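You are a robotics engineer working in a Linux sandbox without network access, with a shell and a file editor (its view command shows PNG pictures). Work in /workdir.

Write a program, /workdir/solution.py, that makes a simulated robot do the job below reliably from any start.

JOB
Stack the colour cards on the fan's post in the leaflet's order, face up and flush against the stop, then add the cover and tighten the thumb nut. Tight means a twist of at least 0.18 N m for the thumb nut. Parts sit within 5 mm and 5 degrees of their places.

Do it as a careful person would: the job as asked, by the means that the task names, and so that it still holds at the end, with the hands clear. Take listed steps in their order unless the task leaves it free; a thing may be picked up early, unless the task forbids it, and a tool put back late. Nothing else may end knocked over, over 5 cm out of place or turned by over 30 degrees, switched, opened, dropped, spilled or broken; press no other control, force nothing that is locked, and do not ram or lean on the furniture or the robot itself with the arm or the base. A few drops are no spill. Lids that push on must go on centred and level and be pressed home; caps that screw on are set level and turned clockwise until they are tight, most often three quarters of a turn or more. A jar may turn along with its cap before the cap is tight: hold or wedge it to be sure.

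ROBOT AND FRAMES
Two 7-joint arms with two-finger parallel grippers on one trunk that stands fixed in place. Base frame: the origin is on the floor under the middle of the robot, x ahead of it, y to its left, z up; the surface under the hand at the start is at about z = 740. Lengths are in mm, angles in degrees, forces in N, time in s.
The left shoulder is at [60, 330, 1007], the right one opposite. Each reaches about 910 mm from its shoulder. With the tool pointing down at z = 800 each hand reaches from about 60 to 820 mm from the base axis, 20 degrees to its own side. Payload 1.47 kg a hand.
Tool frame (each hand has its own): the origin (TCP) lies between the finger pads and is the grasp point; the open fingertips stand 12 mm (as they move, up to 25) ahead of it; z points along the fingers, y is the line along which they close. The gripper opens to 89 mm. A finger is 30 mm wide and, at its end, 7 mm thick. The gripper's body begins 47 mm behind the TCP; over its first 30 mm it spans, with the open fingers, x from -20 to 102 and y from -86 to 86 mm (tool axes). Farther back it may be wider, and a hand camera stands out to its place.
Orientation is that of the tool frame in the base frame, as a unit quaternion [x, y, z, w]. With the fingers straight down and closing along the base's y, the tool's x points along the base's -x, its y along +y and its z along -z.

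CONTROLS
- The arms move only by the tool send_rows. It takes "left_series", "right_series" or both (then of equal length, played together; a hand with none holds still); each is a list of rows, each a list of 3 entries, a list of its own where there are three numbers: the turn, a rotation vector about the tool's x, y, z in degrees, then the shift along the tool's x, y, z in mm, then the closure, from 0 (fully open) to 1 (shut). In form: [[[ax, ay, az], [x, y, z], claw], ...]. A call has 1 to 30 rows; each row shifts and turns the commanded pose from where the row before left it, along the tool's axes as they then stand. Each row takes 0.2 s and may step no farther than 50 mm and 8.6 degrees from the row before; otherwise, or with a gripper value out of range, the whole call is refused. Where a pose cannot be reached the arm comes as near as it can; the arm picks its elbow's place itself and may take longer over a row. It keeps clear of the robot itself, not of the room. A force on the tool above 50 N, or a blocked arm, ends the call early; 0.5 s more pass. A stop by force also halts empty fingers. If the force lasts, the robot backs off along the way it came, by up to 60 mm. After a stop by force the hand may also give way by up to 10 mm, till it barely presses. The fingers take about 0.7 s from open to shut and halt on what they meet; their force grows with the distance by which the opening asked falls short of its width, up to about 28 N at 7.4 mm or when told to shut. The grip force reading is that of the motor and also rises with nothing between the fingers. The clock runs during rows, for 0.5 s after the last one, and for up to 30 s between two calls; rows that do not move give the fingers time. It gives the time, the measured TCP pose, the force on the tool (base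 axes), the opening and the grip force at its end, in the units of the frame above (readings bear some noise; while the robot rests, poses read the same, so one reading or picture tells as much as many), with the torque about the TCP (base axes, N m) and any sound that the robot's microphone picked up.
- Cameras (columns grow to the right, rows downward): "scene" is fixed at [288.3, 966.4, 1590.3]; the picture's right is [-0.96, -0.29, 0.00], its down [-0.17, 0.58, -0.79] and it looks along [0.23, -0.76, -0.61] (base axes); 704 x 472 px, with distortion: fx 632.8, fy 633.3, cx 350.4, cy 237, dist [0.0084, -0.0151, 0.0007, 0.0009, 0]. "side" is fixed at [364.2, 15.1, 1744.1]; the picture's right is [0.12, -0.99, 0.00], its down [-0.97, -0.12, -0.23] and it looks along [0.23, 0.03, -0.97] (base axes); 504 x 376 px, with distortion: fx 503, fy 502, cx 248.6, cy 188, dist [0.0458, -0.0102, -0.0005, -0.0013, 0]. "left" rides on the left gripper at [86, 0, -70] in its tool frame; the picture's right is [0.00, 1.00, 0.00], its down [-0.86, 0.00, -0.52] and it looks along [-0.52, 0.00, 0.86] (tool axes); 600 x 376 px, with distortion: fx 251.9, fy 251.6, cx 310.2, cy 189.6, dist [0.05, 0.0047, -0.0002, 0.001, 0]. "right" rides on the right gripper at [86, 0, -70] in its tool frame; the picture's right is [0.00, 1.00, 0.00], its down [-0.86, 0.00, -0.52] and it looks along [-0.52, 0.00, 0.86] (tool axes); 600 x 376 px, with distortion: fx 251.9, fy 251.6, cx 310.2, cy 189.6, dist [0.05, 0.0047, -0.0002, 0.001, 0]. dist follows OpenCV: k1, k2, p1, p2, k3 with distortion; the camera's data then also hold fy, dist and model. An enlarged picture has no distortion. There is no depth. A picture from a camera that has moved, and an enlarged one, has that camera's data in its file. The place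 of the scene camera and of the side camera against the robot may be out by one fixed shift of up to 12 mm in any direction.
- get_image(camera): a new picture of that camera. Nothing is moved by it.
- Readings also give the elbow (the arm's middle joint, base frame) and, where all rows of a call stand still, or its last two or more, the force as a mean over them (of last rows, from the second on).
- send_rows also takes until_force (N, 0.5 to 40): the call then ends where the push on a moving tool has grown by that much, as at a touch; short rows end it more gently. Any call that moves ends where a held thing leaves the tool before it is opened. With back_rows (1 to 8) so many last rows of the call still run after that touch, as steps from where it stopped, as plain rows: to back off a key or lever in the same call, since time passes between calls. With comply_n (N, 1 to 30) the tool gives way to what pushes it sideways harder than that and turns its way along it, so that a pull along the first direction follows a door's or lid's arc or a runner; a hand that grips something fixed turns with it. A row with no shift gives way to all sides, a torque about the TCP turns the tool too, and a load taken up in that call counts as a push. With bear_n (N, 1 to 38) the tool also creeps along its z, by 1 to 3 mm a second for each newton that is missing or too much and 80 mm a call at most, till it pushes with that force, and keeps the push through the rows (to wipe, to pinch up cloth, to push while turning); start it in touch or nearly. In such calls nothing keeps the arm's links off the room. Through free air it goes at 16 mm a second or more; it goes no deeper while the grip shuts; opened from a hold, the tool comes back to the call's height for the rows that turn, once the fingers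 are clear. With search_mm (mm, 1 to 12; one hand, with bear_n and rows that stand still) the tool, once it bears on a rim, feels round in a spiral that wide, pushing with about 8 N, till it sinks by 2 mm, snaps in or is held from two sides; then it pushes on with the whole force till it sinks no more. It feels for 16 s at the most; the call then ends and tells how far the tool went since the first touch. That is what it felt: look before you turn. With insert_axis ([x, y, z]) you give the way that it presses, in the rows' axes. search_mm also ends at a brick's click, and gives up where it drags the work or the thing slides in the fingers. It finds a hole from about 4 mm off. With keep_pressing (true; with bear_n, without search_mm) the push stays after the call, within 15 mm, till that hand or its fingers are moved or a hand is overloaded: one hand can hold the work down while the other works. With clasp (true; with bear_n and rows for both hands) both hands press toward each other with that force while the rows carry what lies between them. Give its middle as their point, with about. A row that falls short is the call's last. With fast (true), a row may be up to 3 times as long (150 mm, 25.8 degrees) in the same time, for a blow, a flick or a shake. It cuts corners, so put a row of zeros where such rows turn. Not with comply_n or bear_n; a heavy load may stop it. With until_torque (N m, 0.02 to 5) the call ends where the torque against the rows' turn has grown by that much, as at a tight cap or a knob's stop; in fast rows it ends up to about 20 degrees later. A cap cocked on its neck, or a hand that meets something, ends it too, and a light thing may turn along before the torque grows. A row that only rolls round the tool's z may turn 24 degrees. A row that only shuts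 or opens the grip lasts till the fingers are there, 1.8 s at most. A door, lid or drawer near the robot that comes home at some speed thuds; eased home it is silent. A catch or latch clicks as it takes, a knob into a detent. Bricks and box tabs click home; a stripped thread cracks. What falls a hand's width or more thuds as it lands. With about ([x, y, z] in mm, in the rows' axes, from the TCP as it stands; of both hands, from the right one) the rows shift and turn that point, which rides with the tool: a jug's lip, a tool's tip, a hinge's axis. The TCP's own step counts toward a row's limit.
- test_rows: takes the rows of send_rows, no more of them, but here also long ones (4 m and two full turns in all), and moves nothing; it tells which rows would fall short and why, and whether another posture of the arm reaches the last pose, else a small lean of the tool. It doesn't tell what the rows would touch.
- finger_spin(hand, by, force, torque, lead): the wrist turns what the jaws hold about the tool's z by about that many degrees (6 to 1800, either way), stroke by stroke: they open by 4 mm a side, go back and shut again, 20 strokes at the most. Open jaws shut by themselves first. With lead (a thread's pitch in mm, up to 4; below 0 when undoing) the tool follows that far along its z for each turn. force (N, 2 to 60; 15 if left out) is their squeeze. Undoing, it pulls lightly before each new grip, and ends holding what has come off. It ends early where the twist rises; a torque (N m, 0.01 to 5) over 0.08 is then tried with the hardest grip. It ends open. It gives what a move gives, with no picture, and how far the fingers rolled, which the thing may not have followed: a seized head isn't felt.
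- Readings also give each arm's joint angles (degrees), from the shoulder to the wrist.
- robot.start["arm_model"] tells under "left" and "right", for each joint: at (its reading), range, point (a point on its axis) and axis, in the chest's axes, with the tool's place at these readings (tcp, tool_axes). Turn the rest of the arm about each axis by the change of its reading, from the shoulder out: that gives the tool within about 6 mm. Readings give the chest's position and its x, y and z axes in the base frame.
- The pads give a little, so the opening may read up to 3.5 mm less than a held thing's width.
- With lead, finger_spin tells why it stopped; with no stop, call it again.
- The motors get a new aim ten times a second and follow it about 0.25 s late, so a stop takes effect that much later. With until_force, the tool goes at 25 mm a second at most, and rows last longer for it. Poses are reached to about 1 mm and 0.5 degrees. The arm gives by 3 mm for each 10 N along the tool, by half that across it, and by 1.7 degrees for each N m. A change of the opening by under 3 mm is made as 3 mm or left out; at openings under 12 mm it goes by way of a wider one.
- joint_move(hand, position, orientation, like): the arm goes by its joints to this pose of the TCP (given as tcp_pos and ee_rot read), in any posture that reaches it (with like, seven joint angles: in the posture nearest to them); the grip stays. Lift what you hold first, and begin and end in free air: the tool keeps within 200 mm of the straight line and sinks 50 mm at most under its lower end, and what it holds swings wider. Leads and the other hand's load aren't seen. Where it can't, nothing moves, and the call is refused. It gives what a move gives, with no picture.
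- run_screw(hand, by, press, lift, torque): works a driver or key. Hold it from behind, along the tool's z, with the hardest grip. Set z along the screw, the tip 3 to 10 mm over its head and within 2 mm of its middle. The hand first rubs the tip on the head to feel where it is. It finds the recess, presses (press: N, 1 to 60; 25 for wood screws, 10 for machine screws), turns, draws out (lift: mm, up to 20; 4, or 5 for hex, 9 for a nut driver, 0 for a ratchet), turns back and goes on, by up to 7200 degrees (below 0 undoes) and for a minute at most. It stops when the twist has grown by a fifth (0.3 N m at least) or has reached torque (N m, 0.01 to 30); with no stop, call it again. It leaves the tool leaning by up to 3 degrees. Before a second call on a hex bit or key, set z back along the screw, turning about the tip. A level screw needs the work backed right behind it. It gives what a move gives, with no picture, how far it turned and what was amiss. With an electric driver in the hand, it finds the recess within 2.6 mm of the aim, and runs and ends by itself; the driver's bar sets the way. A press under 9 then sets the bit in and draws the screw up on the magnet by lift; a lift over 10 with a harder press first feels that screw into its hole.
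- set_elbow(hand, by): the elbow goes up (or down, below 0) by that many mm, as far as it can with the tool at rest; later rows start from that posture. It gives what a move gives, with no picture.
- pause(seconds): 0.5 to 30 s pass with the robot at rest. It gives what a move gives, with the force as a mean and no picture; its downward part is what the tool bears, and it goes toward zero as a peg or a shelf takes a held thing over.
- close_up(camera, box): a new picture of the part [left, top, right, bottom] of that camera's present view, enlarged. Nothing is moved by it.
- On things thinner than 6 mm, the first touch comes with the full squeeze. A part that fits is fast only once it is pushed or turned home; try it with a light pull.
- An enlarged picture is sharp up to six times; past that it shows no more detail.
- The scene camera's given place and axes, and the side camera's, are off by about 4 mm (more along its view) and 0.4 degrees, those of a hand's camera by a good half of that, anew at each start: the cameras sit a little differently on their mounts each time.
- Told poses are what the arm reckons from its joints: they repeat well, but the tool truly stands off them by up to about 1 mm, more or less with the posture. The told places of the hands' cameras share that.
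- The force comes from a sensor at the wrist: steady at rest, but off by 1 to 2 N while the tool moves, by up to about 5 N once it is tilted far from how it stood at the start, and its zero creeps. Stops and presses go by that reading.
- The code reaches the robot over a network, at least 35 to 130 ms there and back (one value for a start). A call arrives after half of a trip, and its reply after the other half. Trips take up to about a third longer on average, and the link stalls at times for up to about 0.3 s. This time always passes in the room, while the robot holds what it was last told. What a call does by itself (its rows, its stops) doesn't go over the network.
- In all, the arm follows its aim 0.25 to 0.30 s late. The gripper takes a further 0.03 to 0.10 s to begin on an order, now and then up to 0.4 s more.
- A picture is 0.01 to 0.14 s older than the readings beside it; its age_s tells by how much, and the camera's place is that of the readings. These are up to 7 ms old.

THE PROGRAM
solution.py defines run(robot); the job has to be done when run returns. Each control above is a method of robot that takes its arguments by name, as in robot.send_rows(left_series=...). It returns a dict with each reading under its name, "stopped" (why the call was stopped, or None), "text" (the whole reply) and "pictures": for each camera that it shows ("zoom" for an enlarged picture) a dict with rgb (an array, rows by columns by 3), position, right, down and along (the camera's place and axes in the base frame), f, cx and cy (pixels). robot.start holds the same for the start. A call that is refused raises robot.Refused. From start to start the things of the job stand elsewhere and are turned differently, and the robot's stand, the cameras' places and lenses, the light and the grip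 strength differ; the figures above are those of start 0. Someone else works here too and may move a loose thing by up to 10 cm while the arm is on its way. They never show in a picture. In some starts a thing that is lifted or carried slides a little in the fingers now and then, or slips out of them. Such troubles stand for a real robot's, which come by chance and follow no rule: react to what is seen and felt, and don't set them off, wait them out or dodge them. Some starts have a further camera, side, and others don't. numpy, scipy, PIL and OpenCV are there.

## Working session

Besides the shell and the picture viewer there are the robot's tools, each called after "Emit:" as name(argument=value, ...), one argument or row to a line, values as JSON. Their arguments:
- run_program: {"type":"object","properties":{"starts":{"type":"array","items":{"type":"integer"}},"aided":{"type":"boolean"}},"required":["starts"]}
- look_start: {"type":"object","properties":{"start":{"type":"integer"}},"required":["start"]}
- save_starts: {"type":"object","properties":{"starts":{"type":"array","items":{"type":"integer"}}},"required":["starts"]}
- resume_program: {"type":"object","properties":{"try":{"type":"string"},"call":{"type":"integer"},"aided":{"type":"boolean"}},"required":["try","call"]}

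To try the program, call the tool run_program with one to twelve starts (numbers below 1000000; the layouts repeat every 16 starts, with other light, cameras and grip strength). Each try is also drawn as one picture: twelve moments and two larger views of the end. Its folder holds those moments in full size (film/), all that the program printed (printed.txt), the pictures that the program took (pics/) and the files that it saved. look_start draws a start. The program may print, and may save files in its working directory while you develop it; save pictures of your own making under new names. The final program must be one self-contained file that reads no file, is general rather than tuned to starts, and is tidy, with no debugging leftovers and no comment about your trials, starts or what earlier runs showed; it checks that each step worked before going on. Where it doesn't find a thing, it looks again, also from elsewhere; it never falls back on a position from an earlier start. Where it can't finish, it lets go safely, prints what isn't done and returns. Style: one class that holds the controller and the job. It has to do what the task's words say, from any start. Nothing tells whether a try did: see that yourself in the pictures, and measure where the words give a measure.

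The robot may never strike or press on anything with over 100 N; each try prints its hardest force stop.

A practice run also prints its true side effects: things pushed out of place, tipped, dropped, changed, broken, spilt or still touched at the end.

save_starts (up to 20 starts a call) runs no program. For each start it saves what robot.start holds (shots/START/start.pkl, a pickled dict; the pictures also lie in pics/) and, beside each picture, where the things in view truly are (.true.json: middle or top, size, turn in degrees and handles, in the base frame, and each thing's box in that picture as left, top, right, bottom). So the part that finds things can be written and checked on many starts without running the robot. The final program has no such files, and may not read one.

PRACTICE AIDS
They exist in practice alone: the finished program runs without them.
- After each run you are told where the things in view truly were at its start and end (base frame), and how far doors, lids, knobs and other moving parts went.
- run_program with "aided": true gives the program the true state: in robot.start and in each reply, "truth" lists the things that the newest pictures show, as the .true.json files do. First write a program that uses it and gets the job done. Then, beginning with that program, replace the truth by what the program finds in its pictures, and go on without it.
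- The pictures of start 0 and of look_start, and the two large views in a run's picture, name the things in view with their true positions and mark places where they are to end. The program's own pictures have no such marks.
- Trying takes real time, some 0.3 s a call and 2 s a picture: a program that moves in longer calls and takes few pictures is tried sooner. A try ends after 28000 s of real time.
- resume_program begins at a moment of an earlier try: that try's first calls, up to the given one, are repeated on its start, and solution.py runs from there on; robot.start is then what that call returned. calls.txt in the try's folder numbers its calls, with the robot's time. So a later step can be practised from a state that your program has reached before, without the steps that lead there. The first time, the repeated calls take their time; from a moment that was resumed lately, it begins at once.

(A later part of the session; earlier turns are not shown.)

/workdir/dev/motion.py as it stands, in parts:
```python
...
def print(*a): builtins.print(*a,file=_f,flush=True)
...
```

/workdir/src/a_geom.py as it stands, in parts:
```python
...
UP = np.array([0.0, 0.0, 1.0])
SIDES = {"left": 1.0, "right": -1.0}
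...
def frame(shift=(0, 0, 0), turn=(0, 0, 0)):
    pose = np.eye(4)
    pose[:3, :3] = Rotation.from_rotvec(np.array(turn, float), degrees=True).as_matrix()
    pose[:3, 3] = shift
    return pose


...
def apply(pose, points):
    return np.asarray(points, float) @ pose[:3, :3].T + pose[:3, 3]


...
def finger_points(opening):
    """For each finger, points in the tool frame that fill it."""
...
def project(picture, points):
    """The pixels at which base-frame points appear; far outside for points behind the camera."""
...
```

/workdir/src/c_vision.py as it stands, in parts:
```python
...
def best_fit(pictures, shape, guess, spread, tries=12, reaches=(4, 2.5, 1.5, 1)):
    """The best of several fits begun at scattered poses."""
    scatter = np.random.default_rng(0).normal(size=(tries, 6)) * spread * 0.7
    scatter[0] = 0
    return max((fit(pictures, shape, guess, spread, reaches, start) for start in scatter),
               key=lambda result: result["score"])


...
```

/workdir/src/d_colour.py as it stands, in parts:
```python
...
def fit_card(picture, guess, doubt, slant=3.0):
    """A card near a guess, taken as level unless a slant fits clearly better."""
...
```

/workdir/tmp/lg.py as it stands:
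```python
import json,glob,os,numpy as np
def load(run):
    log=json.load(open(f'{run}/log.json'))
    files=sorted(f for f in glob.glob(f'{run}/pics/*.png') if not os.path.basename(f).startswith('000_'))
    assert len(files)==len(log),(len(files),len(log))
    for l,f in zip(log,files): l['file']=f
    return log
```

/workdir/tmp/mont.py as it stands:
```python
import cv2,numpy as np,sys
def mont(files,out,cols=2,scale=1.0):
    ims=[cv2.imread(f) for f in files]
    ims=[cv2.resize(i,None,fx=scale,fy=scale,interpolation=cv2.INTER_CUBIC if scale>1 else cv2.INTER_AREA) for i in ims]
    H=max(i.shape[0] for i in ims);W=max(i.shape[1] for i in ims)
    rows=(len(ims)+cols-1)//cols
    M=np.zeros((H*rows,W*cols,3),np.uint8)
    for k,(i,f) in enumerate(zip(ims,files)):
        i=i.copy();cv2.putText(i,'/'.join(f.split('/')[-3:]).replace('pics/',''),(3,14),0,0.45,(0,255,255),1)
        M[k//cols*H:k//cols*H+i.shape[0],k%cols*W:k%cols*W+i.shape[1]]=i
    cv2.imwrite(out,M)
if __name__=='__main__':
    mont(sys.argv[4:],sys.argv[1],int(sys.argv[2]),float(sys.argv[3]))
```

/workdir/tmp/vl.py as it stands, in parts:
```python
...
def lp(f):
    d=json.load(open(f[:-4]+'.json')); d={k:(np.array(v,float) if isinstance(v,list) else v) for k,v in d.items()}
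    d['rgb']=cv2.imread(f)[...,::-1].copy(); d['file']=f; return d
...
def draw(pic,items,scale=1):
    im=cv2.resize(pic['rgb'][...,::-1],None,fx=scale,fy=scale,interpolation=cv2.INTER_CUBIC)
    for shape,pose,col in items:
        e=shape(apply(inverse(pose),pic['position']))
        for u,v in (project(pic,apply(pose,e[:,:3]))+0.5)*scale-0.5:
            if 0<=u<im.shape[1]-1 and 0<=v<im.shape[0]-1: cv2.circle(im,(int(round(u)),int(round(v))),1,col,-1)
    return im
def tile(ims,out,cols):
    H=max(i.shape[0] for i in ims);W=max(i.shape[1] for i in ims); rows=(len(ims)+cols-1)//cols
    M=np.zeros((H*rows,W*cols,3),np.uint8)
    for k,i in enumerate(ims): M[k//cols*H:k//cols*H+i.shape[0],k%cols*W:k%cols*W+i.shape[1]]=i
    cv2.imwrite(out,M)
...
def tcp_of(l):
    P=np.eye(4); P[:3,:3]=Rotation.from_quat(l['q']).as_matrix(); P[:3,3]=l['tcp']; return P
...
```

Emit:
run_program(
  starts=[0,3,14,31],
  aided=true,
)

```text
start 0: the program ran to its end; ended at 88 s after 46 calls; force stops 0; side effects: none; picture: runs/012_start0/film.png
truly, at the start (base frame, mm): blue colour card middle [554.0, -205.0, 763.0], turned -90.0 degrees; teal colour card middle [626.0, 245.0, 763.0], turned -90.0 degrees; green colour card middle [698.0, -205.0, 763.0], turned -90.0 degrees; yellow colour card middle [482.0, 245.0, 763.0], turned -90.0 degrees; orange colour card middle [698.0, 245.0, 763.0], turned -90.0 degrees; red colour card middle [626.0, -205.0, 763.0], turned -90.0 degrees; pink colour card middle [554.0, 245.0, 763.0], turned -90.0 degrees; grey colour card middle [482.0, -205.0, 763.0], turned -90.0 degrees; fan cover middle [685.0, 20.0, 763.0], turned -90.0 degrees; thumb nut middle [512.0, 49.0, 759.0], turned -96.0 degrees; fan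 back middle [580.0, 20.0, 779.0], turned -90.0 degrees; colour fan board middle [590.0, 20.0, 750.0], turned -90.0 degrees
truly, at the end (base frame, mm): blue colour card middle [554.0, -205.0, 763.0], turned -90.0 degrees; teal colour card middle [626.0, 245.0, 763.0], turned -90.0 degrees; green colour card middle [698.0, -205.0, 763.0], turned -90.0 degrees; yellow colour card middle [482.0, 245.0, 763.0], turned -90.0 degrees; orange colour card middle [698.0, 245.0, 763.0], turned -90.0 degrees; red colour card middle [626.0, -205.0, 763.0], turned -90.0 degrees; pink colour card middle [554.0, 245.0, 763.0], turned -90.0 degrees; grey colour card middle [482.0, -205.0, 763.0], turned -90.0 degrees; fan cover middle [685.0, 20.0, 763.0], turned -90.0 degrees; thumb nut middle [512.0, 49.0, 759.0], turned -96.0 degrees; grey t-shirt middle [552.0, 548.0, 781.0], its own corners (two of the hem, then the upper outer ends) [[684.0, 547.0, 743.0], [537.0, 524.0, 742.0], [649.0, 653.0, 741.0], [637.0, 482.0, 741.0]], the middle of its top edge [423.0, 573.0, 747.0], 13% lying open
Stopped with 0 of 9 cards on the post: the left hand's camera could not be matched to its fingers.
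Not done: read the leaflet and find the parts; stack the cards and the cover; bring the stack flush against the stop; tighten the thumb nut.

start 3: the program ran to its end; ended at 111 s after 51 calls; force stops 0; side effects: none; picture: runs/012_start3/film.png
truly, at the start (base frame, mm): blue colour card middle [504.0, -205.0, 763.0], turned -90.0 degrees; teal colour card middle [576.0, 245.0, 763.0], turned -90.0 degrees; green colour card middle [648.0, -205.0, 763.0], turned -90.0 degrees; yellow colour card middle [432.0, 245.0, 763.0], turned -90.0 degrees; orange colour card middle [648.0, 245.0, 763.0], turned -90.0 degrees; red colour card middle [576.0, -205.0, 763.0], turned -90.0 degrees; pink colour card middle [504.0, 245.0, 763.0], turned -90.0 degrees; grey colour card middle [432.0, -205.0, 763.0], turned -90.0 degrees; fan cover middle [635.0, 20.0, 763.0], turned -90.0 degrees; thumb nut middle [379.0, -25.0, 750.0], turned -32.0 degrees; fan back middle [530.0, 20.0, 779.0], turned -90.0 degrees; colour fan board middle [540.0, 20.0, 750.0], turned -90.0 degrees
truly, at the end (base frame, mm): blue colour card middle [504.0, -205.0, 763.0], turned -90.0 degrees; teal colour card middle [576.0, 245.0, 763.0], turned -90.0 degrees; green colour card middle [648.0, -205.0, 763.0], turned -90.0 degrees; yellow colour card middle [432.0, 245.0, 763.0], turned -90.0 degrees; orange colour card middle [648.0, 245.0, 763.0], turned -90.0 degrees; red colour card middle [576.0, -205.0, 763.0], turned -90.0 degrees; pink colour card middle [504.0, 245.0, 763.0], turned -90.0 degrees; grey colour card middle [432.0, -205.0, 763.0], turned -90.0 degrees; fan cover middle [635.0, 20.0, 763.0], turned -90.0 degrees; thumb nut middle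 [379.0, -25.0, 750.0], turned -32.0 degrees; grey t-shirt middle [502.0, 548.0, 781.0], its own corners (two of the hem, then the upper outer ends) [[634.0, 547.0, 743.0], [487.0, 524.0, 742.0], [599.0, 653.0, 741.0], [587.0, 482.0, 741.0]], the middle of its top edge [373.0, 573.0, 747.0], 13% lying open; fan back middle [530.0, 20.0, 779.0], turned -90.0 degrees; colour fan board middle [540.0, 20.0, 750.0], turned -90.0 degrees
Stopped with 0 of 9 cards on the post: the cards that the leaflet shows were not all found.
Not done: read the leaflet and find the parts; stack the cards and the cover; bring the stack flush against the stop; tighten the thumb nut.

start 14: the program ran to its end; ended at 641 s after 377 calls; force stops 0; side effects: none; picture: runs/012_start14/film.png
truly, at the start (base frame, mm): blue colour card middle [604.0, -205.0, 763.0], turned -90.0 degrees; teal colour card middle [676.0, 245.0, 763.0], turned -90.0 degrees; green colour card middle [748.0, -205.0, 763.0], turned -90.0 degrees; yellow colour card middle [532.0, 245.0, 763.0], turned -90.0 degrees; orange colour card middle [748.0, 245.0, 763.0], turned -90.0 degrees; red colour card middle [676.0, -205.0, 763.0], turned -90.0 degrees; pink colour card middle [604.0, 245.0, 763.0], turned -90.0 degrees; grey colour card middle [532.0, -205.0, 763.0], turned -90.0 degrees; fan cover middle [735.0, 20.0, 763.0], turned -90.0 degrees; thumb nut middle [477.0, -13.0, 752.0], turned -100.0 degrees; fan back middle [630.0, 20.0, 779.0], turned -90.0 degrees; colour fan board middle [640.0, 20.0, 750.0], turned -90.0 degrees; grey t-shirt middle [602.0, 548.0, 781.0], its own corners (two of the hem, then the upper outer ends) [[734.0, 547.0, 743.0], [587.0, 524.0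, 742.0], [699.0, 653.0, 741.0], [687.0, 482.0, 741.0]], the middle of its top edge [473.0, 573.0, 747.0], 13% lying open
truly, at the end (base frame, mm): blue colour card middle [631.0, 20.0, 763.0], turned -89.0 degrees; teal colour card middle [631.0, 20.0, 767.0], turned -89.0 degrees; green colour card middle [631.0, 20.0, 771.0], turned -89.0 degrees; yellow colour card middle [631.0, 20.0, 775.0], turned -89.0 degrees; orange colour card middle [631.0, 20.0, 779.0], turned -89.0 degrees; red colour card middle [631.0, 21.0, 783.0], turned -89.0 degrees; pink colour card middle [631.0, 20.0, 787.0], turned -89.0 degrees; grey colour card middle [631.0, 20.0, 791.0], turned -89.0 degrees; fan cover middle [631.0, 20.0, 795.0], turned -89.0 degrees; thumb nut middle [630.0, 80.0, 804.0], turned -61.0 degrees; grey t-shirt middle [602.0, 548.0, 781.0], its own corners (two of the hem, then the upper outer ends) [[734.0, 547.0, 743.0], [587.0, 524.0, 742.0], [699.0, 653.0, 741.0], [687.0, 482.0, 741.0]], the middle of its top edge [473.0, 573.0, 747.0], 13% lying open

start 31: the program ran to its end; ended at 87 s after 45 calls; force stops 0; side effects: none; picture: runs/012_start31/film.png
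truly, at the start (base frame, mm): blue colour card middle [604.0, -155.0, 763.0], turned -90.0 degrees; teal colour card middle [676.0, 295.0, 763.0], turned -90.0 degrees; green colour card middle [748.0, -155.0, 763.0], turned -90.0 degrees; yellow colour card middle [532.0, 295.0, 763.0], turned -90.0 degrees; orange colour card middle [748.0, 295.0, 763.0], turned -90.0 degrees; red colour card middle [676.0, -155.0, 763.0], turned -90.0 degrees; pink colour card middle [604.0, 295.0, 763.0], turned -90.0 degrees; grey colour card middle [532.0, -155.0, 763.0], turned -90.0 degrees; fan cover middle [735.0, 70.0, 763.0], turned -90.0 degrees; thumb nut middle [524.0, 14.0, 759.0], turned -102.0 degrees; fan back middle [630.0, 70.0, 779.0], turned -90.0 degrees; colour fan board middle [640.0, 70.0, 750.0], turned -90.0 degrees; grey t-shirt middle [603.0, 598.0, 781.0], its own corners (two of the hem, then the upper outer ends) [[734.0, 597.0, 743.0], [587.0, 574.0, 742.0], [700.0, 702.0, 741.0], [688.0, 531.0, 741.0]], the middle of its top edge [473.0, 623.0, 747.0], 13% lying open
truly, at the end (base frame, mm): blue colour card middle [604.0, -155.0, 763.0], turned -90.0 degrees; teal colour card middle [676.0, 295.0, 763.0], turned -90.0 degrees; green colour card middle [748.0, -155.0, 763.0], turned -90.0 degrees; yellow colour card middle [532.0, 295.0, 763.0], turned -90.0 degrees; orange colour card middle [748.0, 295.0, 763.0], turned -90.0 degrees; red colour card middle [676.0, -155.0, 763.0], turned -90.0 degrees; pink colour card middle [604.0, 295.0, 763.0], turned -90.0 degrees; grey colour card middle [532.0, -155.0, 763.0], turned -90.0 degrees; fan cover middle [735.0, 70.0, 763.0], turned -90.0 degrees; thumb nut middle [524.0, 14.0, 759.0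], turned -102.0 degrees; grey t-shirt middle [603.0, 598.0, 781.0], its own corners (two of the hem, then the upper outer ends) [[734.0, 597.0, 743.0], [587.0, 574.0, 742.0], [700.0, 702.0, 741.0], [688.0, 531.0, 741.0]], the middle of its top edge [473.0, 623.0, 747.0], 13% lying open
Stopped with 0 of 9 cards on the post: the left hand's camera could not be matched to its fingers.
Not done: read the leaflet and find the parts; stack the cards and the cover; bring the stack flush against the stop; tighten the thumb nut.
```

```bash
cd /workdir && cut -c1-210 runs/012_start0/out.txt | head -60; echo; grep -A14 '^ find_cards' runs/012_start3/out.txt | cut -c1-330
```

```text
prepare [] t=0
 find_fan [] t=0
  #0 right
  #1 left
  #2 scene
   #3 right zoom
   .best_fit -> fit<560.3 -154.1 766.2 h90.8 t0.1> s0.51 [0.49 0.61 0.   0.  ] v1.00
  sight_post[right <560.6 -149.0 766.2 h90.8 t0.1> 3] -> None
   #4 right zoom
   .best_fit -> fit<580.9 78.9 758.0 h89.7 t0.1> s0.82 [0.89 0.63 0.   0.  ] v1.00
  sight_post[right <579.3 77.1 757.8 h89.7 t0.1> 3] -> <580.9 78.9 758.0 h89.7 t0.0>
 find_fan -> None fan<580.9 78.9 758.0 h89.7 t0.0> TRUE back [580.0, 20.0, 779.0] y-90.0 t0
 #5 right
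 .find_sheet -> fit<776.3 109.7 742.2 h-93.5 t61.1> s0.89 [0.87 1.   0.   0.  ] v0.96
 #6 right
 .find_sheet -> fit<776.6 110.0 742.1 h-93.3 t61.4> s0.83 [0.79 1.   0.   0.  ] v0.95
 find_cards [[[-0.03 -0.12  0.08] [-0.13 -0.08  0.1 ] [-0.09  0.09  0.1 ] [0.05 0.22 0.15] [0.18 0.21 0.12] [0.26 0.15 0.09] [0.09 0.03 0.17] [-0.01 -0.    0.14] [0.   0.01 0.19]]] t=15
  #7 right
  .cards_in -> [<625.7 -146.3 757.1 h90.2 t0.0> <553.5 -146.4 757.8 h90.2 t0.0> <480.9 -146.9 756.7 h90.2 t0.0> <699.2 -146.4 754.5 h90.0 t2.4>]
  #8 left
  .fit_card -> fit<628.1 -146.8 766.0 h90.1 t0.0> s0.86 [1.   0.5  0.64 1.  ] v1.00
  .fit_card -> fit<555.1 -147.3 765.1 h90.1 t0.1> s0.88 [1.   0.42 1.   1.  ] v1.00
  .fit_card -> fit<480.8 -150.2 761.4 h90.0 t0.0> s0.77 [0.9  0.68 0.55 1.  ] v0.77
  .fit_card -> fit<701.9 -149.4 763.0 h89.8 t1.1> s0.86 [0.97 0.46 1.   0.96] v1.00
  .cards_in -> [<702.1 -149.9 763.3 h89.8 t0.1> <554.8 -148.7 763.8 h90.2 t0.1> <687.2 80.8 768.8 h89.9 t0.0> <628.2 -150.1 763.9 h90.2 t0.0> <478.8 -153.4 757.3 h90.0 t0.9> <813.8 33.6 754.8 h86.9 t0.1>]
  #9 left
  .fit_card -> fit<628.5 -149.7 766.6 h90.2 t2.0> s0.86 [0.99 1.   0.73 0.42] v1.00
  .fit_card -> fit<555.5 -147.0 766.1 h90.3 t0.0> s0.86 [1.   0.25 1.   1.  ] v1.00
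  .fit_card -> fit<481.8 -154.8 762.3 h89.8 t1.9> s0.87 [0.99 1.   0.55 0.58] v1.00
  .fit_card -> fit<701.9 -150.2 764.2 h89.9 t0.0> s0.77 [0.94 0.21 0.45 1.  ] v1.00
  .fit_card -> fit<686.9 81.4 768.7 h90.0 t0.0> s0.93 [1.   0.62 1.   1.  ] v1.00
  .cards_in -> [<483.2 305.5 766.1 h90.0 t0.0> <556.0 305.9 767.7 h89.9 t0.0> <628.2 305.8 767.7 h89.9 t0.0> <688.2 77.0 765.2 h90.1 t0.1> <700.9 305.5 766.7 h89.9 t0.1>]
  .pair_up -> [[1 7 3 5 8 0 6 2 4] 0.00793]
 find_cards -> None (555,-149) (628,306) (702,-150) (483,305) (701,306) (628,-150) (556,306) (479,-153) (688,77)
 calibrate [left] t=34
  #10 left
  .fit_card -> fit<481.7 303.9 768.1 h90.0 t0.1> s0.94 [1.   0.92 1.   0.75] v1.00
  #11 left
  .fit_card -> fit<479.8 306.8 761.9 h89.4 t1.7> s0.89 [1.   0.79 0.64 0.83] v1.00
  #12 left
  .fit_card -> fit<483.5 305.8 768.2 h90.0 t0.1> s1.00 [1. 1. 1. 1.] v1.00
  #13 left
  .fit_card -> fit<553.8 304.2 768.1 h90.0 t0.1> s0.96 [1.   0.92 1.   0.88] v1.00
  #14 left
  .fit_card -> fit<552.0 306.6 762.3 h89.1 t1.4> s0.88 [1.   0.79 0.51 0.83] v1.00
  #15 left
  .fit_card -> fit<555.7 305.8 768.3 h89.9 t0.1> s1.00 [1. 1. 1. 1.] v1.00
  #16 left
  .fit_card -> fit<625.9 303.7 768.2 h90.0 t0.1> s0.98 [1.   1.   1.   0.92] v1.00
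  #17 left
  .fit_card -> fit<623.9 306.1 762.2 h89.3 t1.3> s0.92 [1.   0.79 0.55 1.  ] v1.00
  #18 left
  .fit_card -> fit<627.7 305.8 768.5 h90.0 t0.1> s1.00 [1. 1. 1. 1.] v1.00
  #19 left
  .fit_card -> fit<482.1 -146.7 768.3 h90.0 t0.1> s0.98 [1. 1. 1. 1.] v1.00
  #20 left
  .fit_card -> fit<480.1 -143.6 761.4 h89.5 t2.4> s0.88 [1.   0.67 0.48 1.  ] v1.00
  #21 left
  .fit_card -> fit<483.8 -144.8 768.8 h90.0 t0.1> s0.97 [1. 1. 1. 1.] v1.00
END t=88 calls=46 cpu=10

 find_cards [[[-0.02 -0.09  0.08] [-0.12 -0.06  0.1 ] [-0.08  0.09  0.1 ] [0.05 0.21 0.15] [0.19 0.22 0.12] [0.26 0.15 0.09] [0.09 0.03 0.17] [-0.01 -0.    0.13] [0.   0.02 0.19]]] t=14
  #6 right
  .cards_in -> [<578.4 -144.2 760.1 h89.9 t0.1> <433.1 -144.2 759.4 h90.0 t0.1> <653.0 -144.8 755.6 h89.2 t2.2> <505.9 -143.9 760.8 h90.0 t0.0> <432.2 -282.1 756.8 h-90.1 t0.0>]
  #7 left
  .fit_card -> fit<573.9 -147.9 769.1 h90.0 t2.4> s0.90 [1.   0.96 0.72 0.75] v1.00
  .fit_card -> fit<427.2 -150.4 764.6 h89.3 t1.3> s0.77 [1.   0.55 0.64 1.  ] v0.76
  .fit_card -> fit<647.8 -146.1 763.2 h90.0 t0.1> s0.68 [0.97 0.33 0.64 0.3 ] v1.00
  .fit_card -> fit<501.4 -149.0 767.7 h89.5 t2.2> s0.89 [0.99 1.   0.64 0.71] v1.00
  .fit_card -> fit<426.5 -284.8 763.5 h-90.0 t0.2> s0.56 [0.97 0.42 0.   0.53] v0.77
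  .cards_in -> [<633.0 79.0 767.5 h90.1 t0.1> <499.0 -156.5 759.0 h90.2 t1.7> <649.2 -157.9 756.4 h90.6 t0.1> <573.8 -152.6 764.2 h90.3 t0.1> <422.3 -159.2 754.9 h90.6 t0.0>]
  #8 left
  .fit_card -> fit<575.4 -154.1 767.3 h90.2 t0.0> s0.84 [1.   1.   0.64 0.33] v1.00
  .fit_card -> fit<427.2 -161.0 760.4 h90.2 t0.0> s0.83 [1.   0.29 0.64 1.  ] v1.00
  .fit_card -> fit<651.0 -160.4 760.2 h90.4 t0.1> s0.79 [0.96 0.29 0.55 0.96] v1.00
  .fit_card -> fit<502.3 -154.9 764.2 h90.1 t0.1> s0.84 [0.97 0.38 0.73 1.  ] v1.00
```

```bash
cd /workdir && cat >> tmp/vl.py <<'E'
def lpl(l):
    "picture as the program saw it"
    p=lp(l['file'])
    if l['cam'] in SIDES:
        P=tcp_of(l); p['position']=p['position']+P[:3,:3]@np.array(l['mount'])
        p['fingers']=np.zeros(p['rgb'].shape[:2],np.uint8)
        for pts in finger_points(l['op']):
            cv2.fillConvexPoly(p['fingers'],cv2.convexHull(np.round(project(p,apply(P,pts))).astype(np.int32)),1)
    return p
def outline(im,p,scale):
    if 'fingers' in p:
        cs,_=cv2.findContours(p['fingers'],cv2.RETR_LIST,cv2.CHAIN_APPROX_SIMPLE)
        cv2.polylines(im,[(c*scale).astype(np.int32) for c in cs],True,(0,0,255),1)
    return im
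E
cat > tmp/t8.py <<'E'
from vl import *
L=load('runs/012_start0'); ims=[]
for i,g in ((11,frame((482,305,766),UP*90)),(7,frame((698,-145,758),UP*90))):
    p=lpl(L[i]); r=fit_card(p,g,6); r2=best_fit([p],card_edges,g,(6,6,6,.3,.3,2),30)
    print(r['pose'][:3,3],r['score'],r['support'],r2['pose'][:3,3],r2['score'],r2['support'])
    ims.append(outline(draw(p,[(card_edges,r2['pose'],(0,255,0))],2.4),p,2.4)[:650])
tile(ims,'tmp/a.png',1)
E
python tmp/t8.py; grep -E 'pair_up|cards_in' runs/012_start3/out.txt | cut -c1-60 | grep pair_up
```

```text
[479.73 306.78 761.85] 0.8942230045409992 [1.   0.79 0.65 0.83] [479.4  307.52 761.46] 0.8386039718881372 [1.   1.   0.55 0.38]
[ 698.45 -146.29  755.65] 0.9437366381437706 [0.9 1.  1.  1. ] [ 698.45 -146.29  755.65] 0.9437366381437706 [0.9 1.  1.  1. ]
  .pair_up -> [[3 7 2 9 6 0 8 1 4] 0.000395]
  .pair_up -> [[3 7 2 9 6 0 8 1 4] 0.000459]
  .pair_up -> [[3 7 2 9 6 0 8 1 4] 0.000354]
  .pair_up -> [[3 7 2 9 6 0 8 1 4] 0.000354]
  .pair_up -> [[3 7 2 9 6 0 8 1 4] 0.000354]
  .pair_up -> [[3 7 2 9 6 0 8 1 4] 0.00025]
  .pair_up -> [[3 7 2 9 6 0 8 1 4] 0.00025]
  .pair_up -> [[ 3  7  2  9  6  0  8 14  1] 9.64e-05]
  .pair_up -> [[ 2  6  1  8  5  0  7 13  3] 0.000457]
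  .pair_up -> [[ 2  6  1  8  5  0  7 13  3] 0.000457]
```

View /workdir/tmp/a.png

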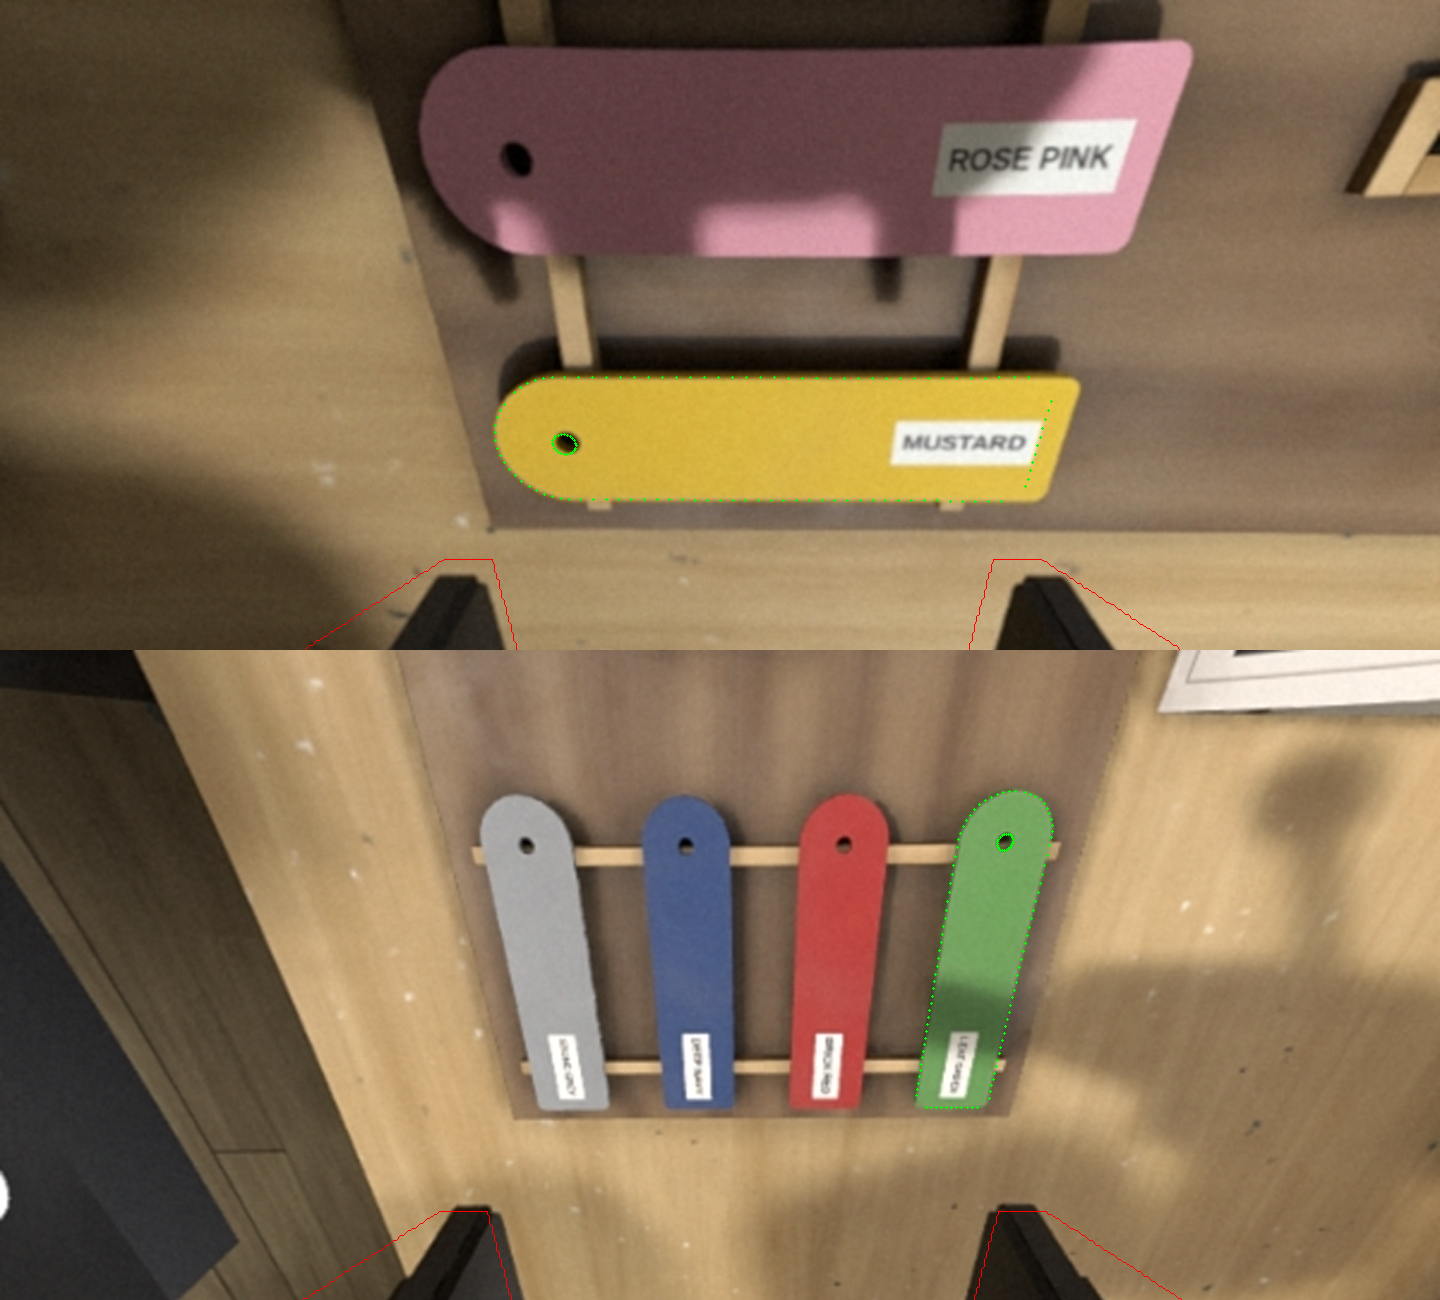

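```bash
cd /workdir && sed -n '/^ calibrate \[left/,$p' runs/012_start14/out.txt | grep -vE '^ *#|@@' | cut -c1-200 > tmp/o.txt; head -52 tmp/o.txt; echo ...; sed -n '/^square_stack/,$p' tmp/o.txt
```

```text
 calibrate [left] t=71
  .fit_card -> fit<532.3 301.2 762.5 h90.0 t0.1> s1.00 [1. 1. 1. 1.] v1.00
  .fit_card -> fit<536.0 304.7 761.9 h90.0 t0.0> s0.91 [0.87 1.   1.   0.92] v1.00
  .fit_card -> fit<532.7 308.8 762.6 h90.0 t0.1> s0.99 [1. 1. 1. 1.] v1.00
   ! 86.9 left at <532.5 253.3 790.4 h89.8 t179.9> aim <532.4 252.9 779.1 h90.0 t180.0> op 19.6 F [-0.3, -0.3, 0.4] stopped in row 10 (left hand): the force on the tool changed by as much as was asked
   ! 89.6 left at <532.5 253.1 790.5 h89.8 t179.9> aim <532.4 252.9 779.1 h90.0 t180.0> op 19.6 F [0.0, -0.4, 0.3] stopped in row 6 (left hand): the force on the tool changed by as much as was asked; 
  feel[left [532.39 252.94 764.32]] -> 765.7
 calibrate -> None mount [-3.73 -0.25 -1.33]
 calibrate [right] t=92
  .fit_card -> fit<532.8 -148.9 766.3 h89.9 t0.1> s0.97 [1.   1.   1.   0.83] v1.00
  .fit_card -> fit<537.0 -143.3 766.1 h90.0 t0.0> s0.96 [1.   1.   1.   0.83] v1.00
  .fit_card -> fit<531.5 -139.4 767.2 h89.9 t0.0> s0.97 [1.   1.   0.82 1.  ] v1.00
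   ! 111.1 right at <532.6 -195.8 790.5 h90.0 t179.8> aim <532.1 -196.1 783.4 h90.0 t180.0> op 19.6 F [0.0, 0.4, 0.1] stopped in row 12 (right hand): the force on the tool changed by as much as was as
   ! 113.7 right at <532.3 -195.6 790.5 h90.0 t179.8> aim <532.1 -196.1 783.4 h90.0 t180.0> op 19.6 F [-0.3, 0.4, 0.2] stopped in row 6 (right hand): the force on the tool changed by as much as was as
  feel[right [ 532.11 -196.11  768.56]] -> 765.7
 calibrate -> None mount [-4.78  0.7   2.86]
  .best_fit -> fit<610.5 -149.1 756.8 h89.8 t0.0> s0.30 [0.47 0.   0.   0.  ] v0.80
 measure_fan[right] -> False fan<609.0 -152.0 762.1 h89.7 t0.0> TRUE back [630.0, 20.0, 779.0] y-90.0 t0
 find_fan [] t=117
   .best_fit -> fit<523.3 -146.9 762.4 h90.1 t0.1> s0.19 [0.23 0.06 0.   0.  ] v1.00
  sight_post[right <523.2 -146.6 762.4 h90.1 t0.1> 3] -> None
   .best_fit -> fit<758.6 -148.1 755.9 h89.7 t0.1> s0.13 [0.12 0.17 0.   0.  ] v1.00
  sight_post[right <759.3 -147.1 755.9 h89.7 t0.1> 3] -> None
   .best_fit -> fit<757.4 -263.9 758.3 h-90.5 t0.1> s0.10 [0.15 0.   0.   0.  ] v1.00
  sight_post[right <757.1 -269.5 758.7 h-90.5 t0.1> 3] -> None
   .best_fit -> fit<630.8 78.8 760.0 h90.1 t0.0> s0.74 [0.9  0.43 0.   0.  ] v1.00
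  sight_post[left <629.3 79.4 759.9 h90.1 t0.0> 3] -> <630.8 78.8 760.0 h90.1 t0.0>
 find_fan -> None fan<630.8 78.8 760.0 h90.1 t0.0> TRUE back [630.0, 20.0, 779.0] y-90.0 t0
  .best_fit -> fit<630.0 80.4 760.5 h90.2 t0.0> s0.77 [0.82 0.66 0.   0.  ] v1.00
 measure_fan[left] -> True fan<630.0 80.4 760.5 h90.2 t0.0> TRUE back [630.0, 20.0, 779.0] y-90.0 t0
prepare -> None
stack_cards [] t=129
 add_card [card<605.1 -149.0 765.5 h89.8 t0.0>] t=129
  choose_grip[card<605.1 -149.0 765.5 h89.8 t0.0> []] -> [right 52 <-52.0 0.0 15.7 h0.0 t180.0>]
   .fit_card -> fit<604.0 -144.3 763.7 h89.8 t0.2> s0.99 [1. 1. 1. 1.] v1.00
  sight_card[right card<604.0 -144.3 763.7 h89.8 t0.2>] -> True TRUE blue [604.0, -205.0, 763.0] y-90.0 t0
   .fit_card -> fit<604.2 -144.3 763.6 h89.8 t0.2> s0.98 [1.   0.92 1.   1.  ] v1.00
  sight_card[right card<604.2 -144.3 763.6 h89.8 t0.2>] -> True TRUE blue [604.0, -205.0, 763.0] y-90.0 t0
  take_card[right card<604.2 -144.3 763.6 h89.8 t0.2> <-52.0 0.0 15.7 h0.0 t180.0>] -> <51.9 -0.1 16.1 h0.1 t179.8>
  thread [right <51.9 -0.1 16.1 h0.1 t179.8>] t=143
    .best_fit -> fit<599.3 80.1 830.5 h91.3 t0.2> s0.91 [0.98 0.88 1.   1.  ] v0.84
   card_in_hand[right <51.9 -0.1 16.1 h0.1 t179.8>] -> <51.9 -0.2 16.1 h0.3 t179.8>
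    .best_fit -> fit<630.5 80.2 760.6 h90.2 t0.0> s0.75 [0.98 0.08 0.   0.  ] v1.00
   sight_post[right <630.0 80.4 760.5 h90.2 t0.0> 2] -> <630.5 80.2 760.6 h90.2 t0.0>
    .best_fit -> fit<630.9 79.8 813.9 h91.7 t0.1> s0.90 [0.96 0.83 1.   1.  ] v0.85
   card_in_hand[right <51.9 -0.2 16.1 h0.3 t179.8>] -> <51.8 0.1 16.1 h0.2 t179.9>
  thread -> True
   .fit_card -> fit<629.9 80.4 763.3 h91.7 t0.1> s0.96 [1.   1.   1.   0.81] v1.00
  sight_card[right card<629.9 80.4 763.3 h91.7 t0.1>] -> True TRUE blue [632.0, 20.0, 763.0] y-88.0 t0
 add_card -> None
 add_card [card<676.6 303.9 760.6 h89.8 t0.1>] t=155
  choose_grip[card<676.6 303.9 760.6 h89.8 t0.1> []] -> [left 52 <-52.0 0.0 15.7 h0.0 t180.0>]
...
square_stack [] t=360
 pinch[-50 -0.5 43] -> 42.8
 pinch[-124 3 43] -> 47.1
square_stack -> None
fetch_nut [] t=392
 find_nut [] t=392
  .fit_nut -> fit<479.5 -11.2 757.6 h71.0 t52.6> s0.48 [0.55 0.26 0.   0.  ] v1.00
  .fit_nut -> fit<624.1 -62.5 760.1 h89.7 t102.9> s0.42 [0.57 0.   0.   0.  ] v1.00
  .fit_nut -> fit<751.4 -143.0 764.8 h-0.2 t127.1> s0.49 [0.64 0.   0.   0.  ] v1.00
  .fit_nut -> fit<378.5 63.8 762.2 h-114.7 t153.5> s0.41 [0.47 0.34 0.33 0.  ] v1.00
  .fit_nut -> fit<528.9 -248.8 765.1 h-168.6 t42.7> s0.61 [0.8  0.   0.16 0.  ] v1.00
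  .fit_nut -> fit<477.7 -9.6 758.6 h79.7 t89.7> s0.86 [0.88 0.   0.83 0.  ] v1.00
 find_nut -> None nut<477.7 -9.6 758.6 h79.7 t89.7> gap -47.6 TRUE nut [477.0, -13.0, 752.0] y-100.0 t90
 nut_grip[0] -> [left <470.8 -8.4 776.8 h169.7 t180.0>]
  .fit_nut -> fit<475.8 -12.7 752.7 h80.2 t90.5> s0.90 [0.89 0.85 0.96 0.  ] v1.00
 measure_nut[left <470.8 -8.4 776.8 h169.7 t180.0>] -> True nut<475.8 -12.7 752.7 h80.2 t90.5> gap -53.5 TRUE nut [477.0, -13.0, 752.0] y-100.0 t90
 nut_grip[0] -> [left <468.9 -11.5 771.0 h170.2 t180.0>]
 lay_nut [left <-7.6 0.7 18.1 h89.8 t89.4>] t=424
  ! 432.9 left at <540.5 26.3 781.5 h-44.9 t130.0> aim <539.8 26.4 773.2 h-45.0 t130.0> op 23.9 F [0.1, -0.2, 0.5] stopped in row 10 (left hand): the force on the tool changed by as much as was asked;
 lay_nut -> None nut<546.4 19.5 764.0 h-134.9 t0.0> gap -42.2 TRUE nut [542.0, 25.0, 759.0] y-23.0 t0
 find_nut [] t=435
  .fit_nut -> fit<542.3 23.9 760.6 h-0.3 t0.7> s0.93 [0.97 0.8  0.   0.  ] v1.00
 find_nut -> None nut<542.3 23.9 760.6 h-0.3 t0.7> gap -45.6 TRUE nut [542.0, 25.0, 759.0] y-23.0 t0
 nut_grip[1] -> [left <542.3 23.9 779.8 h90.2 t180.0>]
  .fit_nut -> fit<542.2 24.9 761.5 h-79.8 t0.5> s0.93 [0.95 0.85 0.   0.  ] v1.00
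 measure_nut[left <542.3 23.9 779.8 h90.2 t180.0>] -> True nut<542.2 24.9 761.5 h-79.8 t0.5> gap -44.8 TRUE nut [542.0, 25.0, 759.0] y-23.0 t0
 nut_grip[1] -> [left <542.2 24.9 780.7 h90.2 t180.0>]
 start_nut [left <0.3 -0.4 18.9 h169.9 t179.4>] t=458
   .best_fit -> fit<631.5 37.0 827.7 h-79.6 t0.1> s0.73 [0.86 0.75 0.   0.  ] v0.68
  nut_in_hand[left <0.3 -0.4 18.9 h169.9 t179.4>] -> <-0.2 0.3 19.8 h169.9 t179.9>
   .best_fit -> fit<630.7 80.3 761.7 h90.2 t0.0> s0.88 [0.92 0.75 0.   0.  ] v1.00
  sight_post[left <630.4 79.9 761.7 h90.2 t0.0> 2] -> <630.7 80.3 761.7 h90.2 t0.0>
  ! 465.1 left at <630.8 79.7 831.0 h18.1 t179.9> aim <630.3 80.5 838.1 h90.2 t179.9> op 23.9 F [0.0, -1.9, 3.6]  [] J [61.6, 52.7, -55.1, 83.9, 45.0, 67.2, 17.5]
 start_nut -> True nut<630.7 79.4 811.2 h-151.8 t0.1> gap 5.0 TRUE nut [631.0, 81.0, 810.0] y-94.0 t0
fetch_nut -> None
tighten_nut [] t=467
  .best_fit -> fit<630.8 80.2 810.9 h-151.8 t0.5> s0.97 [0.96 1.   0.   0.  ] v1.00
 centre_on_nut[left] -> True nut<630.8 80.2 810.9 h-151.8 t0.5> gap 4.6 TRUE nut [631.0, 81.0, 810.0] y-94.0 t0
 spin 534.5 None 1120.0 7 [629.8, 80.7, 827.8] [0.3, -0.5, 0.1]
  .best_fit -> fit<630.7 80.8 808.7 h-151.8 t0.4> s1.00 [1. 1. 0. 0.] v1.00
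 centre_on_nut[left] -> True nut<630.7 80.8 808.7 h-151.8 t0.4> gap 2.4 TRUE nut [630.0, 81.0, 806.0] y-135.0 t0
 spin 598.2 None 900.0 6 [629.7, 80.6, 826.3] [0.0, -0.3, 0.4]
  .best_fit -> fit<630.4 80.8 806.3 h-151.8 t0.3> s0.95 [0.99 0.85 0.   0.  ] v1.00
 centre_on_nut[left] -> True nut<630.4 80.8 806.3 h-151.8 t0.3> gap 0.0 TRUE nut [630.0, 81.0, 804.0] y45.0 t0
 spin 626.3 the twist at the wrist rose to the torque asked for 83.0 3 [630.2, 80.0, 825.0] [-0.1, -0.7, 0.4]
  .best_fit -> fit<629.8 79.9 805.3 h-151.8 t0.2> s0.87 [0.93 0.7  0.   0.  ] v1.00
 centre_on_nut[left] -> True nut<629.8 79.9 805.3 h-151.8 t0.2> gap -0.9 TRUE nut [630.0, 80.0, 804.0] y-61.0 t0
  ! 631.9 left at <630.5 80.2 825.0 h-129.9 t179.9> aim <630.0 80.0 824.8 h-167.9 t179.9> op 23.9 F [-0.7, 0.1, 1.0] stopped in row 3 (left hand): the torque grew by the amount asked; the commanded po
 resists[left] -> True
tighten_nut -> True
END t=641 calls=377 cpu=35
```

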